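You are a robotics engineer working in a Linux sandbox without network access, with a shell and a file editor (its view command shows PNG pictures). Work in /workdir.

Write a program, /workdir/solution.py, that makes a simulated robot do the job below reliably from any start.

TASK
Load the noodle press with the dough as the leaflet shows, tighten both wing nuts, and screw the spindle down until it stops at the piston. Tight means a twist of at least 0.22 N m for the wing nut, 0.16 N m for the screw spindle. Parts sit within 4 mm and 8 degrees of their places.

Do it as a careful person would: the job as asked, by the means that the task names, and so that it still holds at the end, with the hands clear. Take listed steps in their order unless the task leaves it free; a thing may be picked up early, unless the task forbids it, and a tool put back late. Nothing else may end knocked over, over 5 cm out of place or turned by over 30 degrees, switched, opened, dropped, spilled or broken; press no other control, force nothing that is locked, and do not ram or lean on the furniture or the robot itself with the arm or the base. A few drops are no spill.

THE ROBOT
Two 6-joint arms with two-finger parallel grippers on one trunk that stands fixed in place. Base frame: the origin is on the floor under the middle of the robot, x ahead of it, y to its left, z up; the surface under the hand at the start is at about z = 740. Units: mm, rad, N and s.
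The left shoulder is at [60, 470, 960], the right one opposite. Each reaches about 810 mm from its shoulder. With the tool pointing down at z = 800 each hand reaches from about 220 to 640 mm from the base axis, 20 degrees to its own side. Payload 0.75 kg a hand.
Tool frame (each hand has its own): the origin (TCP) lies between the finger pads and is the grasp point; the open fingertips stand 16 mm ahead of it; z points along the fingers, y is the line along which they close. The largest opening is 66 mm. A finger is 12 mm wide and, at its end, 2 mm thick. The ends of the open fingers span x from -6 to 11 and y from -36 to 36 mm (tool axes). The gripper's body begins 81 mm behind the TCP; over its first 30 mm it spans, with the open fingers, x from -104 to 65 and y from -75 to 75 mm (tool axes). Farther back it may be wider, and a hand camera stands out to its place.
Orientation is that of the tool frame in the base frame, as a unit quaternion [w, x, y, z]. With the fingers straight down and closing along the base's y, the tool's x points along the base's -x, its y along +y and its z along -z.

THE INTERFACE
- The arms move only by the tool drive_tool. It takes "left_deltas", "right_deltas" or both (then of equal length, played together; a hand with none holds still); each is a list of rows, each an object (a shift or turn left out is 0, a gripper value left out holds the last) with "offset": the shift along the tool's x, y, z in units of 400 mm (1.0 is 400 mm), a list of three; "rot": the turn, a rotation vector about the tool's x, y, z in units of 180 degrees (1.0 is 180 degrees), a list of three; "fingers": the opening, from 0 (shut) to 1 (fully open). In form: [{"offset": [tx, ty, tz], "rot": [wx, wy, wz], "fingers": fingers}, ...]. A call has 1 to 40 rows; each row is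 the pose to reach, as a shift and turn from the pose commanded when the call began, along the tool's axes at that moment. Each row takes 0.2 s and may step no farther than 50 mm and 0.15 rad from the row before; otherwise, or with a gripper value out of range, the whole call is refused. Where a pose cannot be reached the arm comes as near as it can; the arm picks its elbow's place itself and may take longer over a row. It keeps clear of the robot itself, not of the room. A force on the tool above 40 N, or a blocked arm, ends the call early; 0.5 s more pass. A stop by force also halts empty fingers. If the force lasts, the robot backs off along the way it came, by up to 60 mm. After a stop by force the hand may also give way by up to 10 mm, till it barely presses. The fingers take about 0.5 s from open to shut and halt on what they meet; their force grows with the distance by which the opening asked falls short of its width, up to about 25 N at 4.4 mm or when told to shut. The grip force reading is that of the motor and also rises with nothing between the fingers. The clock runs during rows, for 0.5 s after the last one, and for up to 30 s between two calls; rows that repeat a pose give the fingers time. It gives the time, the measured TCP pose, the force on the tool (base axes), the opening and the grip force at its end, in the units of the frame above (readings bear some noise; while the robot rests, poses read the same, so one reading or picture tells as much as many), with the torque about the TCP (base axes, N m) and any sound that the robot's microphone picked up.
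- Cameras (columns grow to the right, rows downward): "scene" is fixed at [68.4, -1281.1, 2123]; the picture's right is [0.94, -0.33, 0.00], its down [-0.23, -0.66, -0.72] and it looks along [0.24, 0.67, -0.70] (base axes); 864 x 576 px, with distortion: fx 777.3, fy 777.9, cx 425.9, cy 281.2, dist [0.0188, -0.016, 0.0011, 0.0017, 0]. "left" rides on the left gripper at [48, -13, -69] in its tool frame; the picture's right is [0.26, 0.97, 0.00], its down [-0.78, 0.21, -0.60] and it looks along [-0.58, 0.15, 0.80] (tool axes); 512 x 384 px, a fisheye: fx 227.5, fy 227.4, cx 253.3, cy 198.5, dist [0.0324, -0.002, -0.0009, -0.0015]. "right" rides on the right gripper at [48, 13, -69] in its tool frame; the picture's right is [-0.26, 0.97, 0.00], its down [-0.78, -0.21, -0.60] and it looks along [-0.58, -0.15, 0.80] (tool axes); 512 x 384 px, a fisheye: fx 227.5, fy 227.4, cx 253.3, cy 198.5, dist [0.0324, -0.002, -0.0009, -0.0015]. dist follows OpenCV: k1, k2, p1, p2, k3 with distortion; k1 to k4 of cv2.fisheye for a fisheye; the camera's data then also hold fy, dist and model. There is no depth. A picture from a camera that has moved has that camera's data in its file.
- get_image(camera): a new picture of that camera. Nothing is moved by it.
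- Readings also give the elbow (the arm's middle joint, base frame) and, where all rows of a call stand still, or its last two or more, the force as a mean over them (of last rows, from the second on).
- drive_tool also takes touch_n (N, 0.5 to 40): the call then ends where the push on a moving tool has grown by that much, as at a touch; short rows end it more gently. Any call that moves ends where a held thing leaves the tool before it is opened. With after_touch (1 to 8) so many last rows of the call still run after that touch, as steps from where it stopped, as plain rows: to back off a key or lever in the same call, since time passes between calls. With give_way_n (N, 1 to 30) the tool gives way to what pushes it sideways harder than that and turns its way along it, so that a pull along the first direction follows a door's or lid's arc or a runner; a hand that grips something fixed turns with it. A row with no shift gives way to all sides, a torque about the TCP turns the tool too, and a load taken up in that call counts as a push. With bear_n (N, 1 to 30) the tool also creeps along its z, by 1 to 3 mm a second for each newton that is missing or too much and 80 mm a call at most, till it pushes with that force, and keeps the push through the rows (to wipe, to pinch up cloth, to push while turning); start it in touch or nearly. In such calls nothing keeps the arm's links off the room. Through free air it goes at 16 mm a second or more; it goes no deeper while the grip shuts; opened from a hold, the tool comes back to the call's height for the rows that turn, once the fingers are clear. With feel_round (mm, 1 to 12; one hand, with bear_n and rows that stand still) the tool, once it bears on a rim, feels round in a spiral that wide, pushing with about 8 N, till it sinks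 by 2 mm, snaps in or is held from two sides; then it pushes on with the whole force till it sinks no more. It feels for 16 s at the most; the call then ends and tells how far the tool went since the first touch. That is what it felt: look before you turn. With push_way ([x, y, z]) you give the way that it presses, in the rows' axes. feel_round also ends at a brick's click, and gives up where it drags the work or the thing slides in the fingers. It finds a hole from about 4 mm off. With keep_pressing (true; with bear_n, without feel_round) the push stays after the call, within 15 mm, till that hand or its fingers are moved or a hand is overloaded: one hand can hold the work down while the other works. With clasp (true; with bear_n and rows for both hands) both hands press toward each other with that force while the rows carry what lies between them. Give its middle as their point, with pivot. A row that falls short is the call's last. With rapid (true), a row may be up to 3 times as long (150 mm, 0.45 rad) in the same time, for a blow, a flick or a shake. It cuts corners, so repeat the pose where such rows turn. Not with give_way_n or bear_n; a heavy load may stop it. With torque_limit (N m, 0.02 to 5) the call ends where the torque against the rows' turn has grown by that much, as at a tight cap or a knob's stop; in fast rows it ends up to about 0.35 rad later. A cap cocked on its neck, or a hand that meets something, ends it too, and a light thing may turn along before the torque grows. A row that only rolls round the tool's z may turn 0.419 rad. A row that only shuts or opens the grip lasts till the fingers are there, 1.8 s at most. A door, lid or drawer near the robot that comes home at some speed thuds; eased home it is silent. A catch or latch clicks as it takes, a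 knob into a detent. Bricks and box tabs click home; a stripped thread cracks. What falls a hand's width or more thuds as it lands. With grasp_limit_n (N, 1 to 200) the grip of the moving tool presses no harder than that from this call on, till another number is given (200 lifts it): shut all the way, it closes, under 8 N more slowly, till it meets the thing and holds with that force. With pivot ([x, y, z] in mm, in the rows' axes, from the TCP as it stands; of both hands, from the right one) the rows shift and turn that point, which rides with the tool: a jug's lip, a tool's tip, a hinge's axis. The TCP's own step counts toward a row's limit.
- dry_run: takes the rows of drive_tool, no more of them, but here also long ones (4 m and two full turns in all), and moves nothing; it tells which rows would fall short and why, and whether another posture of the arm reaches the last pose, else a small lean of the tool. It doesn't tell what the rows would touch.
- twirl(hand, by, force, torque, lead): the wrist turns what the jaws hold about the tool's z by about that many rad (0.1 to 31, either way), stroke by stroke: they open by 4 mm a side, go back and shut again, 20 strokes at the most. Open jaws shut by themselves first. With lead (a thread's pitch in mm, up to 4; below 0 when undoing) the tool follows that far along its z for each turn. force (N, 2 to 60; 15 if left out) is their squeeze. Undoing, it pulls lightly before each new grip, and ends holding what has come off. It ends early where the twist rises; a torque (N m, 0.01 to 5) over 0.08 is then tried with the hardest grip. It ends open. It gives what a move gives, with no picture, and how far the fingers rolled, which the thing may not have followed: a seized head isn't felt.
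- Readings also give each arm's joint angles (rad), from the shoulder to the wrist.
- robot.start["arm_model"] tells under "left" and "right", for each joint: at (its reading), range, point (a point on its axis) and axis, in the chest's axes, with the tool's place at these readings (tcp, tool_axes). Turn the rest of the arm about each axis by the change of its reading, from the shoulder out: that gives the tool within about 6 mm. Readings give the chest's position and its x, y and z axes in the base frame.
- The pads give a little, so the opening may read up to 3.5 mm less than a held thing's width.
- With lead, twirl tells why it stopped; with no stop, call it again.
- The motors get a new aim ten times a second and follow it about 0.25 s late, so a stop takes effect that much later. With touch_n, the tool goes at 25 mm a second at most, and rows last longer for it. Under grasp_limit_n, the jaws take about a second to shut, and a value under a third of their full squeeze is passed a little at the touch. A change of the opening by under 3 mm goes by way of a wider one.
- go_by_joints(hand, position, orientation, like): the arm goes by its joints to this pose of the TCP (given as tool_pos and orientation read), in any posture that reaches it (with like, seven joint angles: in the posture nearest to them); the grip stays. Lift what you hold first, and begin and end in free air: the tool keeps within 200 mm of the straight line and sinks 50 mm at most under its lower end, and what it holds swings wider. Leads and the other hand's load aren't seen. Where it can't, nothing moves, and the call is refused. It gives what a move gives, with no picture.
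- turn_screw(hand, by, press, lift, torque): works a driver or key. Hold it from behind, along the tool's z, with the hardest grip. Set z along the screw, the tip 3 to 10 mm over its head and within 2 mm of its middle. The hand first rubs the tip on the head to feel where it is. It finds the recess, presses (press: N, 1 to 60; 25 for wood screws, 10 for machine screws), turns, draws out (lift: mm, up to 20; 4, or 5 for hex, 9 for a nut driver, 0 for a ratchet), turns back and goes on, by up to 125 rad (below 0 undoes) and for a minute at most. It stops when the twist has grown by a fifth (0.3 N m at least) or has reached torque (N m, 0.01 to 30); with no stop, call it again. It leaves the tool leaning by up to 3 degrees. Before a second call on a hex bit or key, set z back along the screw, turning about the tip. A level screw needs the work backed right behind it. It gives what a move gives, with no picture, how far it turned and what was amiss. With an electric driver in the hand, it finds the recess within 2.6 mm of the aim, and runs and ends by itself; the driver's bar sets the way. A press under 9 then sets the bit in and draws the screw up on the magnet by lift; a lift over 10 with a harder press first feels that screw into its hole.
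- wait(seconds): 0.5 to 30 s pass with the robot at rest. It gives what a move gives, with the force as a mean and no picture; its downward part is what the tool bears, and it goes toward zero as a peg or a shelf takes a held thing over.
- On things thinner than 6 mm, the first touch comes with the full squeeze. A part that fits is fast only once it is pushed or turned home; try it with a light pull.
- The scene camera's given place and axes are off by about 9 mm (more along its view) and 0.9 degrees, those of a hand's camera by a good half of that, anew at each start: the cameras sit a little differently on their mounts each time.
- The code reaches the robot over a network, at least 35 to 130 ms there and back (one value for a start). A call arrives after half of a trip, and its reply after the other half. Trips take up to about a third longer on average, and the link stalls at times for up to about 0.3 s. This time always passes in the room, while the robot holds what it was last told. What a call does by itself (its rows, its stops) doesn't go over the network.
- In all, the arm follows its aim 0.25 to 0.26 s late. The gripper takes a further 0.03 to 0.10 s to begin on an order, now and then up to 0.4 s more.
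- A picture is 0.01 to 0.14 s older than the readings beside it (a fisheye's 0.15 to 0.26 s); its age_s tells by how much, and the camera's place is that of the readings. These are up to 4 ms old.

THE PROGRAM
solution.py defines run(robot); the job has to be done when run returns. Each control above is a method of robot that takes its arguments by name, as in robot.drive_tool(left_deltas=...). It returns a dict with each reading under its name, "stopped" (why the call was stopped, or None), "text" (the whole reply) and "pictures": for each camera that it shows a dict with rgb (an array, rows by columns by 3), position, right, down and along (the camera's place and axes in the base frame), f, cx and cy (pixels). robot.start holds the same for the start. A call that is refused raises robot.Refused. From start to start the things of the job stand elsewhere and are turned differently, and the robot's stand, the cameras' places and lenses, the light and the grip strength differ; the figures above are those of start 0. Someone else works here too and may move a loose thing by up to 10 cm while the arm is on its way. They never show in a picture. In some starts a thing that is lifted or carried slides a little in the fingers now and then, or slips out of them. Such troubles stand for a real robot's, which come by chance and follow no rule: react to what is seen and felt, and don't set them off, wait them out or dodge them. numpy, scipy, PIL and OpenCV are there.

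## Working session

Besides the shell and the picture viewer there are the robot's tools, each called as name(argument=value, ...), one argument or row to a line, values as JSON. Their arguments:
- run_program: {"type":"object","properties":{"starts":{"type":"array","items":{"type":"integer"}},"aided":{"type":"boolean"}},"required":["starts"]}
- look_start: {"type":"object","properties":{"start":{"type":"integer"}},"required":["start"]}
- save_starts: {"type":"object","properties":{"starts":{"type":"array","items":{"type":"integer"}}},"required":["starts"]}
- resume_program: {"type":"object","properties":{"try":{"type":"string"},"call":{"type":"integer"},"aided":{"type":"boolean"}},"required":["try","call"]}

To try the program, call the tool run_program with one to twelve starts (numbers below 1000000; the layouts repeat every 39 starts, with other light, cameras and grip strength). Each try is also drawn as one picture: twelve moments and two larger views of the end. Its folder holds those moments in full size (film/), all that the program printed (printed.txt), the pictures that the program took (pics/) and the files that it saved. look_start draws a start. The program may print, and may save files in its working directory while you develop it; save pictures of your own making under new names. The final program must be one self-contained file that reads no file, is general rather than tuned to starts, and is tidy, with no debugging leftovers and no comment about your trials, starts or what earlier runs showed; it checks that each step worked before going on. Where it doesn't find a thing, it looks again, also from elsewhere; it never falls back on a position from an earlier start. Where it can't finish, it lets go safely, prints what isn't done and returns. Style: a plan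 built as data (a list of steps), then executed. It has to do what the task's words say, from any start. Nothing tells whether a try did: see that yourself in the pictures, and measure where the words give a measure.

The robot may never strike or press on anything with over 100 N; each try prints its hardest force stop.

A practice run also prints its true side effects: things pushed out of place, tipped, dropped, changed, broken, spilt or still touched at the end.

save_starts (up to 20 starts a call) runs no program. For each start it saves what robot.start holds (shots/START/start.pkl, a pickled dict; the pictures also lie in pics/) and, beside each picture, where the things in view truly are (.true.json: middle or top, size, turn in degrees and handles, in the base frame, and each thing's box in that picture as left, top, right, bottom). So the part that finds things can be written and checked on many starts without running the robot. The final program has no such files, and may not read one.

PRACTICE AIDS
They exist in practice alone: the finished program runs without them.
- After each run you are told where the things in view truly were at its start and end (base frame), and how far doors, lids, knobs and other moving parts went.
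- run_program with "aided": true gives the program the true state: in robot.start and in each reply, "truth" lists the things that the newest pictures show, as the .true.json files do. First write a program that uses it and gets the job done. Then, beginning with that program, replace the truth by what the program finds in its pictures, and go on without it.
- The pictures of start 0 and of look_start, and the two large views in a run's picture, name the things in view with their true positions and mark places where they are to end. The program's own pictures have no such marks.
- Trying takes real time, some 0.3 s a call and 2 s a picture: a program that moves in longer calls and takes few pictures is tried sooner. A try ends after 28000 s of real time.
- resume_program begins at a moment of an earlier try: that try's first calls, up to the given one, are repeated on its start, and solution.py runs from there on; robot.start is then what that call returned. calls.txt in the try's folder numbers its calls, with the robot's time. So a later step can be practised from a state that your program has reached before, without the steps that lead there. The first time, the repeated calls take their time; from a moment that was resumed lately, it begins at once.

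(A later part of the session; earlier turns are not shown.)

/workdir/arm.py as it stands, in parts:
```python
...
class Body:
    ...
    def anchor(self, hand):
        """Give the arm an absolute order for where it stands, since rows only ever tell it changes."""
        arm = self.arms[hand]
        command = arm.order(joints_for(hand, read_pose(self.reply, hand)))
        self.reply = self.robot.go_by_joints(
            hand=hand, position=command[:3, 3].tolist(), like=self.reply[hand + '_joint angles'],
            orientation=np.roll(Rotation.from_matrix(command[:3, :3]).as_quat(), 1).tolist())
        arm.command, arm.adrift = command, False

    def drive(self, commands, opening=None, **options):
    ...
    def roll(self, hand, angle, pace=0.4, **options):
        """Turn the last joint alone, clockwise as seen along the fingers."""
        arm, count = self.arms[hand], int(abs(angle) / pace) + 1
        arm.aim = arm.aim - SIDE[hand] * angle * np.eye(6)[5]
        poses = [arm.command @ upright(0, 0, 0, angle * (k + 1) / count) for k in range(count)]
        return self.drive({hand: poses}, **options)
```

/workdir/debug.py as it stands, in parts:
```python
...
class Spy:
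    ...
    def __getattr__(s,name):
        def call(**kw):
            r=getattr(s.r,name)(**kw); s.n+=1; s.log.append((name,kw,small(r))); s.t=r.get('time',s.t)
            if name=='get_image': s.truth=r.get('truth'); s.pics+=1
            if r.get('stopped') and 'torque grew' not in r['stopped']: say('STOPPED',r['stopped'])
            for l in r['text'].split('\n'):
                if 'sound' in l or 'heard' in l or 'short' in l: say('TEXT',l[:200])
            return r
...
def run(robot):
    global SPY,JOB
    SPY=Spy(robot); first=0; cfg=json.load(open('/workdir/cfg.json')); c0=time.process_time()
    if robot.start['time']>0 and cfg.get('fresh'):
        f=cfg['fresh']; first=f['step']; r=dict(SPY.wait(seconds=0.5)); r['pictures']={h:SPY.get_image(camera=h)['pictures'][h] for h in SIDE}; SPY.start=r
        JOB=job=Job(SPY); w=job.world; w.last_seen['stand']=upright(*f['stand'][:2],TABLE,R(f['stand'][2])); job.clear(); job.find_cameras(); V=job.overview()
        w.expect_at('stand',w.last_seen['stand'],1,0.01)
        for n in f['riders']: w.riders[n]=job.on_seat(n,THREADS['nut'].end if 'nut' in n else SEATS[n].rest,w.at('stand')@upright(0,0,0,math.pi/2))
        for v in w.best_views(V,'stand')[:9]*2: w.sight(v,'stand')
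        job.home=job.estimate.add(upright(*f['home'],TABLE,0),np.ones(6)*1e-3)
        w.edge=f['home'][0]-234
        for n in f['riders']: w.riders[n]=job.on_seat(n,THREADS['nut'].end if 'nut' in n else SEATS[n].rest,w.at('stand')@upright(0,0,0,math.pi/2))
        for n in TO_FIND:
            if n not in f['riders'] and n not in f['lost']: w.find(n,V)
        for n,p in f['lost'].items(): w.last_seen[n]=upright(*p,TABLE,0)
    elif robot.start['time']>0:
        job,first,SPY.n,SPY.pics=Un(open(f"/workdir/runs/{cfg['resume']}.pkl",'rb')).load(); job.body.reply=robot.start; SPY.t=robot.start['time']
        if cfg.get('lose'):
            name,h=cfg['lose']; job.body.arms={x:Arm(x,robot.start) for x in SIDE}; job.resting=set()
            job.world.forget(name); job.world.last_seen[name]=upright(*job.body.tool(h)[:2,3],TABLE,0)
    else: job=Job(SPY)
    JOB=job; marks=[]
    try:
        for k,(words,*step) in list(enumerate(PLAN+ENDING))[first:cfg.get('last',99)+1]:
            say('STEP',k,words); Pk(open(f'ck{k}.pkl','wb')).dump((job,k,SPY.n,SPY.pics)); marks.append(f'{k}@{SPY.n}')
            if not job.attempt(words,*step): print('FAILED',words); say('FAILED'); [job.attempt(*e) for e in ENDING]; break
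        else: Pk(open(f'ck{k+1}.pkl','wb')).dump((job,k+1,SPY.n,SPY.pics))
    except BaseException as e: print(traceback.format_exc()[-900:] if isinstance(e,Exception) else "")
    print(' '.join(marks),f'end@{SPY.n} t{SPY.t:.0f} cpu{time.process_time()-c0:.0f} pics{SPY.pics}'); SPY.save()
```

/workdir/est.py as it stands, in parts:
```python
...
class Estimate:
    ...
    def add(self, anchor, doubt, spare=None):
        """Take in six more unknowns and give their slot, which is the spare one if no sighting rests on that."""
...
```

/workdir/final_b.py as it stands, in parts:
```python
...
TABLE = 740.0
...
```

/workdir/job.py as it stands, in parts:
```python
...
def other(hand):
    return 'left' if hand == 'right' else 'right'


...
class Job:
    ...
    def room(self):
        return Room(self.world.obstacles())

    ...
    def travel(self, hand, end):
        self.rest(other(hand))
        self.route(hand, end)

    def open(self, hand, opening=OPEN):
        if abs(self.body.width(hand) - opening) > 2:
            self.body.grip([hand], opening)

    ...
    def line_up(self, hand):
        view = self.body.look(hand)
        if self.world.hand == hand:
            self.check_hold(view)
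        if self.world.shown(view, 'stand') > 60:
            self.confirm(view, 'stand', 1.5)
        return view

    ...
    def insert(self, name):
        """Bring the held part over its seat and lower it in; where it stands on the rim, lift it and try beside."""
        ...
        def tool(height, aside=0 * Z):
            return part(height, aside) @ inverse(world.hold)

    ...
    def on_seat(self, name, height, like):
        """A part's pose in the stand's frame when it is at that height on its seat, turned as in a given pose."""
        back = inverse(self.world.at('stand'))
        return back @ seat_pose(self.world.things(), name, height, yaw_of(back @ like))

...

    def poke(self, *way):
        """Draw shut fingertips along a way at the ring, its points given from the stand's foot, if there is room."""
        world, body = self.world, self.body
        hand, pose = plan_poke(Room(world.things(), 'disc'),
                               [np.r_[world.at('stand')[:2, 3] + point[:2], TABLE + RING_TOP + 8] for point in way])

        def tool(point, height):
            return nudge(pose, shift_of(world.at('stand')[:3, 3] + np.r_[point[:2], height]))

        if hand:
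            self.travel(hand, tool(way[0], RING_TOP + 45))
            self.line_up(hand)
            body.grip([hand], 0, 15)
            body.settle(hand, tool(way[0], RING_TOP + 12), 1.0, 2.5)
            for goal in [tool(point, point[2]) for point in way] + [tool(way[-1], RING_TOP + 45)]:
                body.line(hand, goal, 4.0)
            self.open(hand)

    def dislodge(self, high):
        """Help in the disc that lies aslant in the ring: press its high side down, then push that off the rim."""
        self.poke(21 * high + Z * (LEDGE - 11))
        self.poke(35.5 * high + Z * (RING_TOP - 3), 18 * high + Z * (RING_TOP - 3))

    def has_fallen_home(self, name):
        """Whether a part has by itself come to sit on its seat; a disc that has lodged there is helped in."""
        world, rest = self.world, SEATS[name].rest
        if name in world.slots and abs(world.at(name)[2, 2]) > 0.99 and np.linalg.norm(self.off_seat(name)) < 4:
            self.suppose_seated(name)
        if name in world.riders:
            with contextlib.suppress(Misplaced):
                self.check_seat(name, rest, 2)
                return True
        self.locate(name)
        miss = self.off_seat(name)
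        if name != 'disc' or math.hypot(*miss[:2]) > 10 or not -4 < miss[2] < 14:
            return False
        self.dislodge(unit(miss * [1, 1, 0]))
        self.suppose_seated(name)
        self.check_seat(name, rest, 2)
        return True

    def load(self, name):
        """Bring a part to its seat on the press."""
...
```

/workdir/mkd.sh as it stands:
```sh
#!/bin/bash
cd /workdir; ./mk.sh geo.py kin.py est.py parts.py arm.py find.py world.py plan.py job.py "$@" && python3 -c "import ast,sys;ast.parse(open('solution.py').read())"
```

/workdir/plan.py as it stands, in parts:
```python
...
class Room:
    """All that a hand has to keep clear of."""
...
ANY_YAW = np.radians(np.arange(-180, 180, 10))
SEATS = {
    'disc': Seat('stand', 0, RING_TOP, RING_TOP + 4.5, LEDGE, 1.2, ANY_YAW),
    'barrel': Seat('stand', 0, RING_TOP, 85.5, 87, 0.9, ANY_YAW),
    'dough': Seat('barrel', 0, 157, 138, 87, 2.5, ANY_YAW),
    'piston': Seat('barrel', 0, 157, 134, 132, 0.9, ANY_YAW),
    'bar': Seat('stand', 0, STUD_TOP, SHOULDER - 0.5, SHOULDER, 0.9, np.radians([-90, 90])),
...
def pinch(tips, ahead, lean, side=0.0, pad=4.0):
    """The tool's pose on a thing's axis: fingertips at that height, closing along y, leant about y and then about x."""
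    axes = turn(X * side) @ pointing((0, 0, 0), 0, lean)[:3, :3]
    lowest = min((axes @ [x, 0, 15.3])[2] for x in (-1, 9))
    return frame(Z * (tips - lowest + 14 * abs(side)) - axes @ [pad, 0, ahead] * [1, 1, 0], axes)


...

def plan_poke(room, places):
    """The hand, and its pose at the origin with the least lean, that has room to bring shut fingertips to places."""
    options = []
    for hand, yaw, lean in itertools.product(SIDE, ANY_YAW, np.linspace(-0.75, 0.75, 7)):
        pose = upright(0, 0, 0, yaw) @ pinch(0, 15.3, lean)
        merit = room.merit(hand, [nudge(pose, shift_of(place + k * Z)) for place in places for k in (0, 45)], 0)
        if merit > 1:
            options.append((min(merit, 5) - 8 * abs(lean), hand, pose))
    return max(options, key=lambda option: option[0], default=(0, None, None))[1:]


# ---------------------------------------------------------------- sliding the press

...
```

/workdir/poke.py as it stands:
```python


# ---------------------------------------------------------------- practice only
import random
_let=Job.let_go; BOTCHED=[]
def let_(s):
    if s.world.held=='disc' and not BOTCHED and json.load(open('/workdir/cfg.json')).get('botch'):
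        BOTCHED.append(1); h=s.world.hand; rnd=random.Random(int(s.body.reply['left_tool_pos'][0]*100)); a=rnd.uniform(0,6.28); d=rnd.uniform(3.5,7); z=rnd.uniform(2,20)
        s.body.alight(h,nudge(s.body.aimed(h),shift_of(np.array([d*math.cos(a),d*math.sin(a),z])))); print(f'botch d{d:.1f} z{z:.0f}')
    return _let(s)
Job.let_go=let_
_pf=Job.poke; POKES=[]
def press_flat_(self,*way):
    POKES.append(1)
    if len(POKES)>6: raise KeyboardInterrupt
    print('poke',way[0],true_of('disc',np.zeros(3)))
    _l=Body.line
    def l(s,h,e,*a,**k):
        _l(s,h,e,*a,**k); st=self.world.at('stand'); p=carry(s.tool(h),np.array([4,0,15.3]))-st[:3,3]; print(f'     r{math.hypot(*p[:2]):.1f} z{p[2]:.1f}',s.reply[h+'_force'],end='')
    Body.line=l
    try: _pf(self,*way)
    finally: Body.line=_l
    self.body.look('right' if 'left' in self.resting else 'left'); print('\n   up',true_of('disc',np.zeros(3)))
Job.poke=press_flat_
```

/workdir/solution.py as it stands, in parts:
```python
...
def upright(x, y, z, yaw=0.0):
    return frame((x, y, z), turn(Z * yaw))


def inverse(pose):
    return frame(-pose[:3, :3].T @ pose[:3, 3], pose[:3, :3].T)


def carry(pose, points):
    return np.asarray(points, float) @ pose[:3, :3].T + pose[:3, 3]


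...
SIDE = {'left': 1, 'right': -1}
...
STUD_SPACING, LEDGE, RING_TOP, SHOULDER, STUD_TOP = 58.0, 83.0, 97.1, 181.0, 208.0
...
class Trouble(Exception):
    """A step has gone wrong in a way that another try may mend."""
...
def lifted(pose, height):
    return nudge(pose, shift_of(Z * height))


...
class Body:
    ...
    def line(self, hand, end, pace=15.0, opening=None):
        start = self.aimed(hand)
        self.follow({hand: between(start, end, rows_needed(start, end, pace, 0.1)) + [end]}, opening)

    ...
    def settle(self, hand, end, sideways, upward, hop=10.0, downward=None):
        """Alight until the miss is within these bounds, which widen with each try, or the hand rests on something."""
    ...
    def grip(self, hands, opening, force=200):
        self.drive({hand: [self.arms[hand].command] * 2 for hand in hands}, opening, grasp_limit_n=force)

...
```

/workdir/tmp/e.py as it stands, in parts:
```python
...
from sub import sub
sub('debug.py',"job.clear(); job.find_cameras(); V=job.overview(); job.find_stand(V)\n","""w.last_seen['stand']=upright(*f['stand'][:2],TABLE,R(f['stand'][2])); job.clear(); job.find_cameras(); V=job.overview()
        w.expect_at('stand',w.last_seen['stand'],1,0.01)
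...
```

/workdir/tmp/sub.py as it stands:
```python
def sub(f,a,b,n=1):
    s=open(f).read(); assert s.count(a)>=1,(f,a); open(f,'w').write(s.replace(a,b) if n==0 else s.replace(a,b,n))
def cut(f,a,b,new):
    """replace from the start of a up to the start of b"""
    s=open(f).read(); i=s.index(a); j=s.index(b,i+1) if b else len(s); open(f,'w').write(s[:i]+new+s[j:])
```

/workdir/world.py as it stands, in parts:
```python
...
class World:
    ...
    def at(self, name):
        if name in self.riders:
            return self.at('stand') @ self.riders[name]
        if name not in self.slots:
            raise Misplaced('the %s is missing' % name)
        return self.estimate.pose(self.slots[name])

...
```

```bash
cd /workdir; python3 - <<'E'
import sys; sys.path.insert(0,'tmp')
from sub import *
sub('debug.py',"""job.body.tool(h)[:2,3],TABLE,0)
""","""job.body.tool(h)[:2,3],TABLE,0)
            if cfg.get('rider'): job.world.riders[name]=job.on_seat(name,SEATS[name].rest,job.world.at('stand')); job.resting={other(h)}
""")
sub('debug.py',"""s.truth=r.get('truth'); s.pics+=1
""","""s.truth=r.get('truth'); s.pics+=1
            if s.pics>json.load(open('/workdir/cfg.json')).get('most',999): raise KeyboardInterrupt
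""")
E
echo '{"last":2,"resume":"065_start450/ck2","lose":["disc","left"],"rider":1,"most":50}' > cfg.json; ./mkd.sh debug.py poke.py
```

```text
(no output)
```

resume_program(
  try="065_start450",
  call=115,
  aided=true,
)

```text
start 450: the program ran to its end; ended at 353 s after 60 calls; force stops 1, the hardest at 40 N; side effects: none; picture: runs/068_start450/film.png
truly, at the start (base frame, mm): noodle disc middle [548.0, 270.0, 782.0], turned 92.0 degrees; press barrel middle [289.0, 69.0, 775.0], turned 38.0 degrees; rice dough roll middle [350.0, 422.0, 762.0], turned -100.0 degrees; piston middle [305.0, -191.0, 762.0], turned -10.0 degrees; bridge bar middle [478.0, -220.0, 750.0], turned 121.0 degrees; wing nut middle [308.0, -272.0, 752.0], turned 23.0 degrees; wing nut middle [418.0, -345.0, 752.0], turned 45.0 degrees; screw spindle middle [549.0, 210.0, 786.0], turned 2.0 degrees; press stand middle [444.0, -30.0, 844.0], turned -90.0 degrees; steel saucer middle [320.0, 290.0, 745.0], turned 90.0 degrees; parts block middle [548.0, 240.0, 760.0], turned -88.0 degrees; leaflet middle [688.0, -202.0, 873.0], turned -80.0 degrees
truly, at the end (base frame, mm): noodle disc middle [417.0, -31.0, 832.0], turned -165.0 degrees; press barrel middle [289.0, 69.0, 775.0], turned 38.0 degrees; rice dough roll middle [350.0, 422.0, 762.0], turned -100.0 degrees; piston middle [305.0, -191.0, 762.0], turned -10.0 degrees; bridge bar middle [478.0, -220.0, 750.0], turned 121.0 degrees; wing nut middle [308.0, -272.0, 752.0], turned 23.0 degrees; wing nut middle [418.0, -345.0, 752.0], turned 45.0 degrees; screw spindle middle [549.0, 210.0, 786.0], turned 2.0 degrees; press stand middle [444.0, -30.0, 844.0], turned -90.0 degrees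; leaflet middle [688.0, -202.0, 873.0], turned -80.0 degrees; parts block middle [548.0, 240.0, 760.0], turned -88.0 degrees; steel saucer middle [320.0, 290.0, 745.0], turned 90.0 degrees
efused: it found no way there; nothing moved

While trying to take the hands clear: it found no way there; nothing moved.
  #82
tolist(), like=self.reply[hand + '_joint angles'],
        ^^^^^^^^^^^^^^^^^^^^^^^^^^^^^^^^^^^^^^^^^^^^^^^^^^^^^^^^^^^^^^^^^^^^^^^^^^^^^^^^^^^^^
        orientation=np.roll(Rotation.from_matrix(command[:3, :3]).as_quat(), 1).tolist())
        ^^^^^^^^^^^^^^^^^^^^^^^^^^^^^^^^^^^^^^^^^^^^^^^^^^^^^^^^^^^^^^^^^^^^^^^^^^^^^^^^^
  File "solution.py", line 2346, in call
    r=getattr(s.r,name)(**kw); s.n+=1; s.log.append((name,kw,small(r))); s.t=r.get('time',s.t)
           ~~~~~~~~~~~~^^
Refused: it found no way there; nothing moved

While trying to take the hands clear: it found no way there; nothing moved.
  #82
tolist(), like=self.reply[hand + '_joint angles'],
        ^^^^^^^^^^^^^^^^^^^^^^^^^^^^^^^^^^^^^^^^^^^^^^^^^^^^^^^^^^^^^^^^^^^^^^^^^^^^^^^^^^^^^
        orientation=np.roll(Rotation.from_matrix(command[:3, :3]).as_quat(), 1).tolist())
        ^^^^^^^^^^^^^^^^^^^^^^^^^^^^^^^^^^^^^^^^^^^^^^^^^^^^^^^^^^^^^^^^^^^^^^^^^^^^^^^^^
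  File "solution.py", line 2346, in call
    r=getattr(s.r,name)(**kw); s.n+=1; s.log.append((name,kw,small(r))); s.t=r.get('time',s.t)
           ~~~~~~~~~~~~^^
Refused: it found no way there; nothing moved

While trying to take the hands clear: it found no way there; nothing moved.
  #82
tolist(), like=self.reply[hand + '_joint angles'],
        ^^^^^^^^^^^^^^^^^^^^^^^^^^^^^^^^^^^^^^^^^^^^^^^^^^^^^^^^^^^^^^^^^^^^^^^^^^^^^^^^^^^^^
        orientation=np.roll(Rotation.from_matrix(command[:3, :3]).as_quat(), 1).tolist())
        ^^^^^^^^^^^^^^^^^^^^^^^^^^^^^^^^^^^^^^^^^^^^^^^^^^^^^^^^^^^^^^^^^^^^^^^^^^^^^^^^^
  File "solution.py", line 2346, in call
    r=getattr(s.r,name)(**kw); s.n+=1; s.log.append((name,kw,small(r))); s.t=r.get('time',s.t)
           ~~~~~~~~~~~~^^
Refused: it found no way there; nothing moved

While trying to take the hands clear: it found no way there; nothing moved.
2@33 end@82 t351 cpu5 pics35
```

```bash
cd /workdir; grep -v "^ \|^Refused\|^$\|^tolist" runs/068_start450/printed.txt | head -40; head -30 runs/068_start450/trace.txt; sed -n 110,180p runs/068_start450/calls.txt | cut -c1-220
```

```text
While trying to lay the disc in the ring: stopped in row 18 (left hand): the arm was blocked; the commanded pose is now the measured one.
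While trying to lay the disc in the ring: stopped in row 18 (left hand): the arm was blocked (hand on the other arm); the commanded pose is now the measured one.
While trying to lay the disc in the ring: stopped in row 19 (left hand): the arm was blocked (hand on the other arm); the commanded pose is now the measured one.
While trying to lay the disc in the ring: stopped in row 19 (left hand): the arm was blocked (hand on the other arm); the commanded pose is now the measured one.
While trying to lay the disc in the ring: stopped in row 16 (right hand): the force on the tool passed its limit at 40 N (the readings are from after the stop); the commanded pose is now the measured one.
While trying to lay the disc in the ring: stopped in row 10 (left hand): the arm was blocked (hand on the other arm); the commanded pose is now the measured one.
While trying to lay the disc in the ring: stopped in row 11 (left hand): the arm was blocked (hand on the other arm); the commanded pose is now the measured one.
While trying to lay the disc in the ring: it found no way there; nothing moved.
While trying to lay the disc in the ring: it found no way there; nothing moved.
FAILED lay the disc in the ring
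While trying to take the hands clear: it found no way there; nothing moved.
While trying to take the hands clear: it found no way there; nothing moved.
While trying to take the hands clear: it found no way there; nothing moved.
While trying to take the hands clear: it found no way there; nothing moved.
While trying to take the hands clear: it found no way there; nothing moved.
While trying to take the hands clear: it found no way there; nothing moved.
While trying to take the hands clear: it found no way there; nothing moved.
While trying to take the hands clear: it found no way there; nothing moved.
While trying to take the hands clear: it found no way there; nothing moved.
2@33 end@82 t351 cpu5 pics35
#33 t275 STEP 2 lay the disc in the ring
#34 t275   sight stand p15 0.83 [422.1 -27.4] 0.3 d [ 0.8 -0. ] 
#34 t275   rider disc p15 0.0 0.0 0.0 NONE tilt 0.1 TRUE [417.0, -31.0] z80.0 yaw-165.0 tilt18
#37 t280   sight stand p16 0.70 [420.1 -26.3] 0.2 d [-1.9  1.1] 
#37 t280   rider disc p16 0.11 0.76 0.76 MOVED d [-2.6 -2.   0.5 -0.2 -0.3  0. ] [-2.6 -2.  83.5] tilt 0.4 TRUE [417.0, -31.0] z80.0 yaw-165.0 tilt18
#39 t284   sight stand p17 0.68 [419.9 -25.6] 0.2 d [-0.2  0.7] 
#39 t284   rider disc p17 0.44 0.85 MOVED d [-2.2 -1.6 -0.2 -0.6 -0.4 -0. ] [-2.2 -1.6 82.8] tilt 0.9 TRUE [417.0, -31.0] z80.0 yaw-165.0 tilt18
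#40 t289 STOPPED stopped in row 18 (left hand): the arm was blocked; the commanded pose is now the measured one
#40 t289 RECOVER stopped in row 18 (left hand): the arm was blocked; the commanded pose is now the measured one
#41 t289   sight stand p18 0.70 [419.2 -27.7] 0.8 d [-0.8 -2.1] 
#41 t289   rider disc p18 0.64 0.74 0.79 MOVED d [-0.5 -0.8  1.8 -0.3 -0.2  0. ] [-2.7 -2.5 84.6] tilt 1.2 TRUE [417.0, -31.0] z80.0 yaw-165.0 tilt18
#44 t292   sight stand p19 0.71 [419.7 -26.7] 0.1 d [0.5 1. ] 
#44 t292   rider disc p19 0.74 0.78  d [-0.  -0.1  0.1 -0.  -0.  -0. ] [-2.2 -1.7 82.9] tilt 0.9 TRUE [417.0, -31.0] z80.0 yaw-165.0 tilt18
#46 t296   sight stand p20 0.70 [419.9 -26. ] 0.2 d [0.2 0.7] 
#46 t296   rider disc p20 0.79 0.81  d [-0.  -0.1  0.  -0.  -0.  -0. ] [-2.3 -1.7 82.8] tilt 0.9 TRUE [417.0, -31.0] z80.0 yaw-165.0 tilt18
#47 t300 STOPPED stopped in row 18 (left hand): the arm was blocked (hand on the other arm); the commanded pose is now the measured one
#47 t300 RECOVER stopped in row 18 (left hand): the arm was blocked (hand on the other arm); the commanded pose is now the measured one
#48 t300   sight stand p21 0.70 [418.8 -26.7] 0.5 d [-1.1 -0.8] 
#48 t300   rider disc p21 0.69 0.77 0.76 MOVED d [-0.6 -0.7  1.4 -0.3  0.  -0. ] [-2.8 -2.4 84.2] tilt 1.2 TRUE [417.0, -31.0] z80.0 yaw-165.0 tilt18
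#51 t304   sight stand p22 0.71 [419.7 -26.6] 0.1 d [0.9 0.2] 
#51 t304   rider disc p22 0.74 0.75 0.92 MOVED d [ 0.2 -0.5  4.4 -6.1  9.3 -0.1] [-2.1 -2.2 87.2] tilt 11.3 TRUE [417.0, -31.0] z80.0 yaw-165.0 tilt18
#53 t308   sight stand p23 0.68 [419.8 -26.1] 0.1 d [0.1 0.5] 
#53 t308   rider disc p23 0.83  d [-0.  0.  0. -0. -0. -0.] [-2.3 -1.7 82.8] tilt 0.9 TRUE [417.0, -31.0] z80.0 yaw-165.0 tilt18
#54 t312 STOPPED stopped in row 19 (left hand): the arm was blocked (hand on the other arm); the commanded pose is now the measured one
#54 t312 RECOVER stopped in row 19 (left hand): the arm was blocked (hand on the other arm); the commanded pose is now the measured one
#55 t312   sight stand p24 0.71 [419.5 -26.6] 0.4 d [-0.3 -0.5] 
#55 t312   rider disc p24 0.68 0.76 0.8 MOVED d [-0.3 -0.6  1.3 -0.2  0.1 -0. ] [-2.6 -2.3 84.1] tilt 1.1 TRUE [417.0, -31.0] z80.0 yaw-165.0 tilt18
#58 t316   sight stand p25 0.69 [419.4 -26.9] 0.2 d [-0.1 -0.3] 
#58 t316   rider disc p25 0.76 0.81  d [-0.2 -0.4  0.3  0.  -0.   0. ] [-2.5 -2.1 83.1] tilt 0.9 TRUE [417.0, -31.0] z80.0 yaw-165.0 tilt18
#60 t320   sight stand p26 0.69 [419.7 -26.3] 0.2 d [0.3 0.6] 
110 264.6 s drive_tool
111 264.7 s get_image
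112 268.7 s drive_tool
113 268.8 s get_image
114 274.9 s drive_tool
115 275.0 s get_image
116 275.2 s get_image
117 276.1 s go_by_joints
118 280.0 s drive_tool
119 280.1 s get_image
120 284.1 s drive_tool
121 284.2 s get_image
122 288.6 s drive_tool
123 288.8 s get_image
124 289.9 s go_by_joints
125 291.9 s drive_tool
126 292.0 s get_image
127 295.9 s drive_tool
128 296.0 s get_image
129 300.5 s drive_tool
130 300.6 s get_image
131 301.6 s go_by_joints
132 303.7 s drive_tool
133 303.8 s get_image
134 307.6 s drive_tool
135 307.7 s get_image
136 312.2 s drive_tool
137 312.3 s get_image
138 313.6 s go_by_joints
139 315.6 s drive_tool
140 315.7 s get_image
141 319.6 s drive_tool
142 319.7 s get_image
143 324.3 s drive_tool
144 324.4 s get_image
145 325.4 s go_by_joints
146 327.6 s drive_tool
147 327.8 s get_image
148 331.6 s drive_tool
149 331.7 s get_image
150 335.6 s drive_tool
151 335.8 s get_image
152 336.8 s go_by_joints
153 338.6 s drive_tool
154 338.8 s get_image
155 341.5 s drive_tool
156 342.9 s drive_tool
157 343.0 s get_image
158 344.1 s go_by_joints
159 346.3 s drive_tool
160 346.4 s get_image
161 349.2 s drive_tool
162 350.6 s drive_tool
163 350.9 s get_image
164 351.3 s get_image
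```

View /workdir/runs/068_start450/film.png

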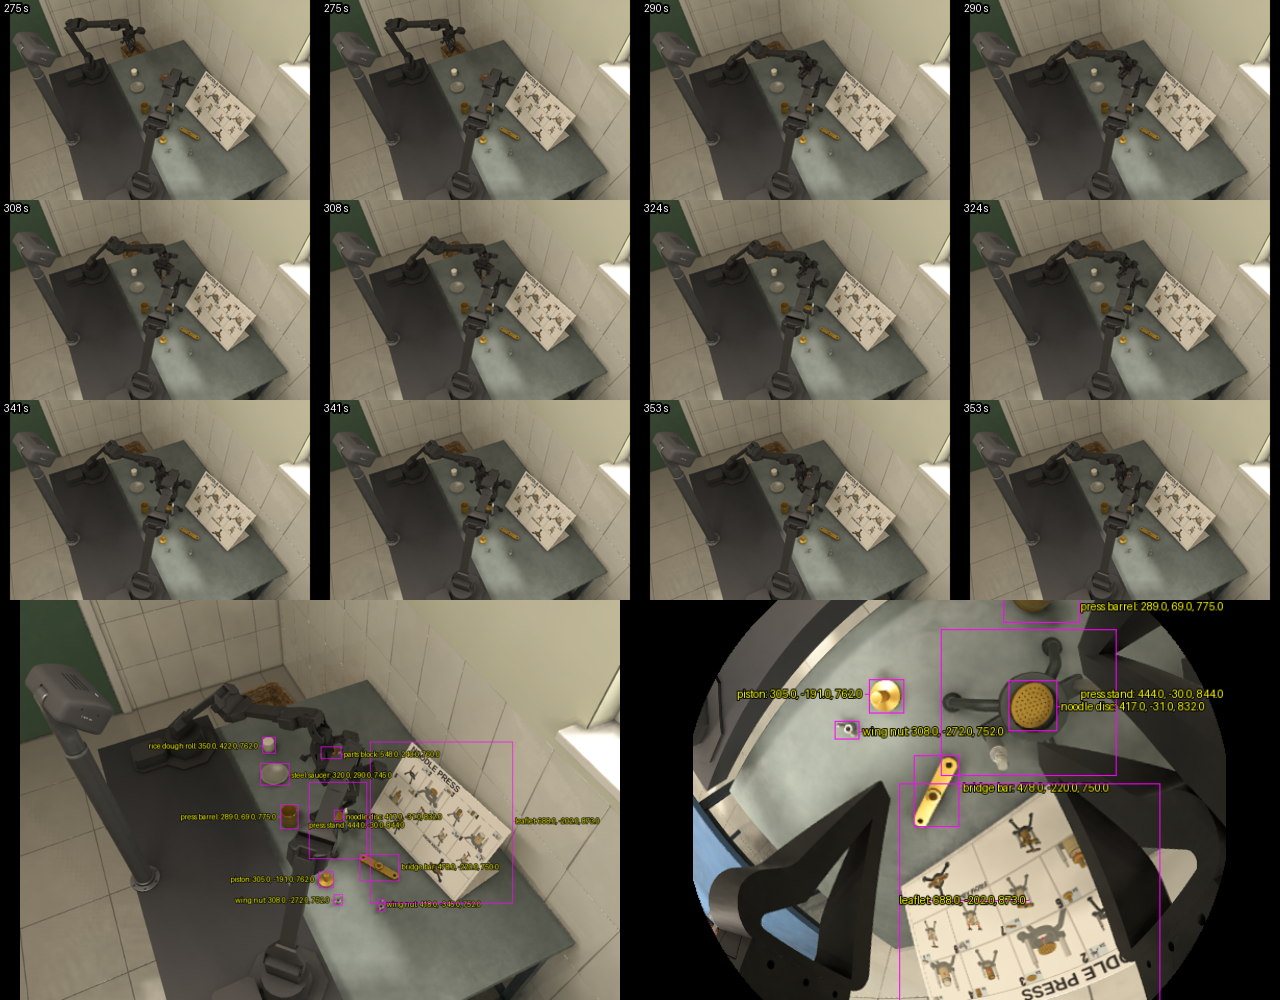

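```bash
cd /workdir; python3 - <<'E'
import sys; sys.path.insert(0,'tmp')
from sub import *
sub('debug.py',"; job.resting={other(h)}","")
sub('arm.py',"""        self.reply = self.robot.go_by_joints(
            hand=hand, position=command[:3, 3].tolist(), like=self.reply[hand + '_joint angles'],
            orientation=np.roll(Rotation.from_matrix(command[:3, :3]).as_quat(), 1).tolist())
        arm.command, arm.adrift = command, False
""","""        with contextlib.suppress(self.robot.Refused):
            self.reply = self.robot.go_by_joints(
                hand=hand, position=command[:3, 3].tolist(), like=self.reply[hand + '_joint angles'],
                orientation=np.roll(Rotation.from_matrix(command[:3, :3]).as_quat(), 1).tolist())
            arm.command, arm.adrift = command, False
""")
E
./mkd.sh debug.py poke.py
```

```text
(no output)
```

resume_program(
  try="065_start450",
  call=115,
  aided=true,
)

```text
start 450: the program ran to its end; ended at 502 s after 106 calls; force stops 0; side effects: none; picture: runs/069_start450/film.png
truly, at the start (base frame, mm): noodle disc middle [548.0, 270.0, 782.0], turned 92.0 degrees; press barrel middle [289.0, 69.0, 775.0], turned 38.0 degrees; rice dough roll middle [350.0, 422.0, 762.0], turned -100.0 degrees; piston middle [305.0, -191.0, 762.0], turned -10.0 degrees; bridge bar middle [478.0, -220.0, 750.0], turned 121.0 degrees; wing nut middle [308.0, -272.0, 752.0], turned 23.0 degrees; wing nut middle [418.0, -345.0, 752.0], turned 45.0 degrees; screw spindle middle [549.0, 210.0, 786.0], turned 2.0 degrees; press stand middle [444.0, -30.0, 844.0], turned -90.0 degrees; steel saucer middle [320.0, 290.0, 745.0], turned 90.0 degrees; parts block middle [548.0, 240.0, 760.0], turned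 -88.0 degrees; leaflet middle [688.0, -202.0, 873.0], turned -80.0 degrees
truly, at the end (base frame, mm): noodle disc middle [420.0, -32.0, 832.0], turned -148.0 degrees; press barrel middle [289.0, 69.0, 775.0], turned 38.0 degrees; rice dough roll middle [350.0, 422.0, 762.0], turned -100.0 degrees; piston middle [305.0, -191.0, 762.0], turned -10.0 degrees; bridge bar middle [478.0, -220.0, 750.0], turned 121.0 degrees; wing nut middle [308.0, -272.0, 752.0], turned 23.0 degrees; wing nut middle [418.0, -345.0, 752.0], turned 45.0 degrees; screw spindle middle [549.0, 210.0, 786.0], turned 2.0 degrees; press stand middle [447.0, -30.0, 844.0], turned -89.0 degrees; leaflet middle [688.0, -202.0, 873.0], turned -80.0 degrees; parts block middle [548.0, 240.0, 760.0], turned -88.0 degrees; steel saucer middle [320.0, 290.0, 745.0], turned 90.0 degrees
poke [ -9.1 -18.9  72. ] TRUE [417.0, -31.0] z80.0 yaw-165.0 tilt18
     r22.7 z97.8 [2.7, 0.3, 16.7]     r16.6 z147.5 [4.1, -4.4, -0.4]
   up TRUE [417.0, -31.0] z80.0 yaw-164.0 tilt18
poke [-15.3 -32.   94.1] TRUE [417.0, -31.0] z80.0 yaw-164.0 tilt18
     r35.3 z101.4 [-0.5, 1.3, 5.8]     r27.0 z101.8 [5.7, -13.0, -1.0]     r19.8 z149.1 [-0.9, 2.0, -2.0]
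   up TRUE [417.0, -33.0] z80.0 yaw-164.0 tilt18
While trying to lay the disc in the ring: the disc does not sit right.
  #70
poke [-20.4  -4.9  72. ] TRUE [417.0, -33.0] z80.0 yaw-164.0 tilt18
     r13.7 z97.5 [1.1, 0.6, 18.6]     r20.3 z142.5 [-0.4, 1.0, -3.9]
   up TRUE [417.0, -33.0] z80.0 yaw-163.0 tilt18
poke [-34.5  -8.3  94.1] TRUE [417.0, -33.0] z80.0 yaw-163.0 tilt18
     r35.4 z97.9 [1.5, 2.0, 8.9]     r27.3 z97.9 [-13.3, -13.2, 6.0]     r17.2 z143.9 [0.9, 1.7, -2.6]
   up TRUE [420.0, -33.0] z74.0 yaw-152.0 tilt29
While trying to lay the disc in the ring: the disc does not sit right.
  #103
poke [-11.5 -17.6  72. ] TRUE [420.0, -33.0] z74.0 yaw-152.0 tilt29
     r23.2 z101.6 [-2.1, 5.6, 21.7]     r21.7 z149.5 [-1.8, 2.9, -3.7]
   up TRUE [420.0, -32.0] z80.0 yaw-148.0 tilt17
poke [-19.4 -29.7  94.1] TRUE [420.0, -32.0] z80.0 yaw-148.0 tilt17
     r37.1 z101.7 [1.3, -0.9, 0.8]     r18.4 z105.4 [7.1, -8.9, -1.4]     r16.7 z154.2 [-1.0, 0.5, -2.9]
   up TRUE [420.0, -32.0] z80.0 yaw-148.0 tilt17
While trying to lay the disc in the ring: the disc does not sit right.
  #137

2@33 end@139 t502 cpu9 pics51
```

```bash
cd /workdir; python3 - <<'E'
import sys; sys.path.insert(0,'tmp')
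from sub import *
cut('plan.py','def plan_poke(room, places):','# ---------------------------------------------------------------- sliding the press','''def plan_poke(room, place):
    """The hand, and the pose with the least lean that has room, to touch a place in the ring with shut fingertips."""
    options = []
    for hand, yaw, lean in itertools.product(SIDE, ANY_YAW, np.linspace(-0.75, 0.75, 7)):
        pose = upright(*place, yaw) @ pinch(0, 15.3, lean)
        merit = room.merit(hand, [lifted(pose, 18), lifted(pose, 50)], 0)
        if merit > 0:
            options.append((min(merit, 4) - 8 * abs(lean), hand, pose))
    if not options:
        raise Trouble('there is no room for the fingers in the ring')
    return max(options, key=lambda option: option[0])[1:]


''')
cut('job.py','    def poke(self, *way):','    def has_fallen_home','''    def press_flat(self, high):
        """With shut fingers, press down the high side of the disc that has lodged aslant in the ring."""
        world, body = self.world, self.body
        hand, poke = plan_poke(Room(world.things(), 'disc'), carry(world.at('stand'), Z * (LEDGE + 4)) + 21 * high)
        poke = inverse(world.at('stand')) @ poke
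        self.travel(hand, lifted(world.at('stand') @ poke, 50))
        self.line_up(hand)
        body.grip([hand], 0, 15)
        body.settle(hand, lifted(world.at('stand') @ poke, 20), 1.0, 2.5)
        for height in (-3, -15, 50):
            body.line(hand, lifted(world.at('stand') @ poke, height), 4.0)
        self.open(hand)

''')
sub('job.py',"self.dislodge(","self.press_flat(")
E
./mkd.sh; awk 'length>120' solution.py | wc -l; wc -l solution.py; python3 -m pyflakes solution.py 2>&1 | head; grep -n "open(\|print(" solution.py
cat > tmp/t_poke.py <<'E'
import sys; sys.path.insert(0,'/workdir')
from solution import *
for sx,sy in ((420,-30),(470,20),(520,70),(520,-30)):
    things={'stand':upright(sx,sy,TABLE,0)}
    out=[]
    for a in range(0,360,45):
        high=np.array([math.cos(math.radians(a)),math.sin(math.radians(a)),0])
        try:
            h,p=plan_poke(Room(things,'disc'),carry(things['stand'],Z*(LEDGE+4))+21*high); out.append(f'{a}:{h[0]}{math.degrees(math.acos(-p[2,2])):.0f}')
        except Trouble: out.append(f'{a}:none')
    print(sx,sy,*out)
E
time python3 tmp/t_poke.py
```

```text
0
2320 solution.py
python3.13: No module named pyflakes
1749:    def open(self, hand, opening=OPEN):
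1776:            self.open(hand)
1879:        self.open(hand, grip.opening)
2026:                self.open(hand)
2060:        self.open(hand)
2105:            self.open(hand, POST_OPENING)
2237:        self.open(hand, thread.opening)
2286:                print('While trying to %s: %s.' % (words, trouble))
2318:        print('Not done: %s.' % '; '.join(words for words, *_ in undone))
2320:        print('The press is loaded, and the wing nuts and the spindle are tight.')
420 -30 0:r0 45:r14 90:r14 135:r14 180:r0 225:r0 270:l14 315:r0
470 20 0:l43 45:l29 90:l29 135:l14 180:l14 225:l14 270:l14 315:l14
520 70 0:l43 45:l29 90:l29 135:l14 180:l14 225:l14 270:l14 315:l14
520 -30 0:l43 45:r29 90:r29 135:l29 180:r14 225:r14 270:r29 315:r29
real	0m4.026s
user	0m4.090s
sys	0m0.096s
```

```bash
cd /workdir; python3 - <<'E'
import ast,re,collections
src=open('solution.py').read(); t=ast.parse(src)
words=collections.Counter(re.findall(r'[A-Za-z_][A-Za-z_0-9]*',src))
names=set()
for n in ast.walk(t):
    if isinstance(n,(ast.FunctionDef,ast.ClassDef)): names.add(n.name)
    if isinstance(n,ast.Name) and isinstance(n.ctx,ast.Store): names.add(n.id)
    if isinstance(n,ast.alias): names.add((n.asname or n.name).split('.')[0])
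    if isinstance(n,ast.arg): names.add(n.arg)
print([n for n in names if words[n]<2])
E
cp solution.py final_c.py; mkdir -p bak4; cp geo.py kin.py est.py parts.py arm.py find.py world.py plan.py job.py bak4/; head -30 solution.py
```

```text
['NOTHING']
"""Load a noodle press and screw it shut, with two soft arms and the cameras on their hands.

Things are found by fitting models of their shapes to the edges in the pictures. All sightings go into one estimate,
which also learns how far the arms' readings are off. PLAN, at the end, lists the steps of the job; each step checks
its own result and is tried again if that is amiss. Units are mm, rad, N and N m; poses are 4 x 4 matrices.
"""
import contextlib
import functools
import itertools
import math
from collections import namedtuple

import cv2
import numpy as np
from scipy.linalg import block_diag
from scipy.ndimage import map_coordinates
from scipy.spatial import ConvexHull, cKDTree
from scipy.spatial.transform import Rotation

X, Y, Z = np.eye(3)
TABLE = 740.0


# ---------------------------------------------------------------- poses

def unit(v):
    v = np.asarray(v, float)
    return v / (np.linalg.norm(v, axis=-1, keepdims=True) + 1e-12)
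```

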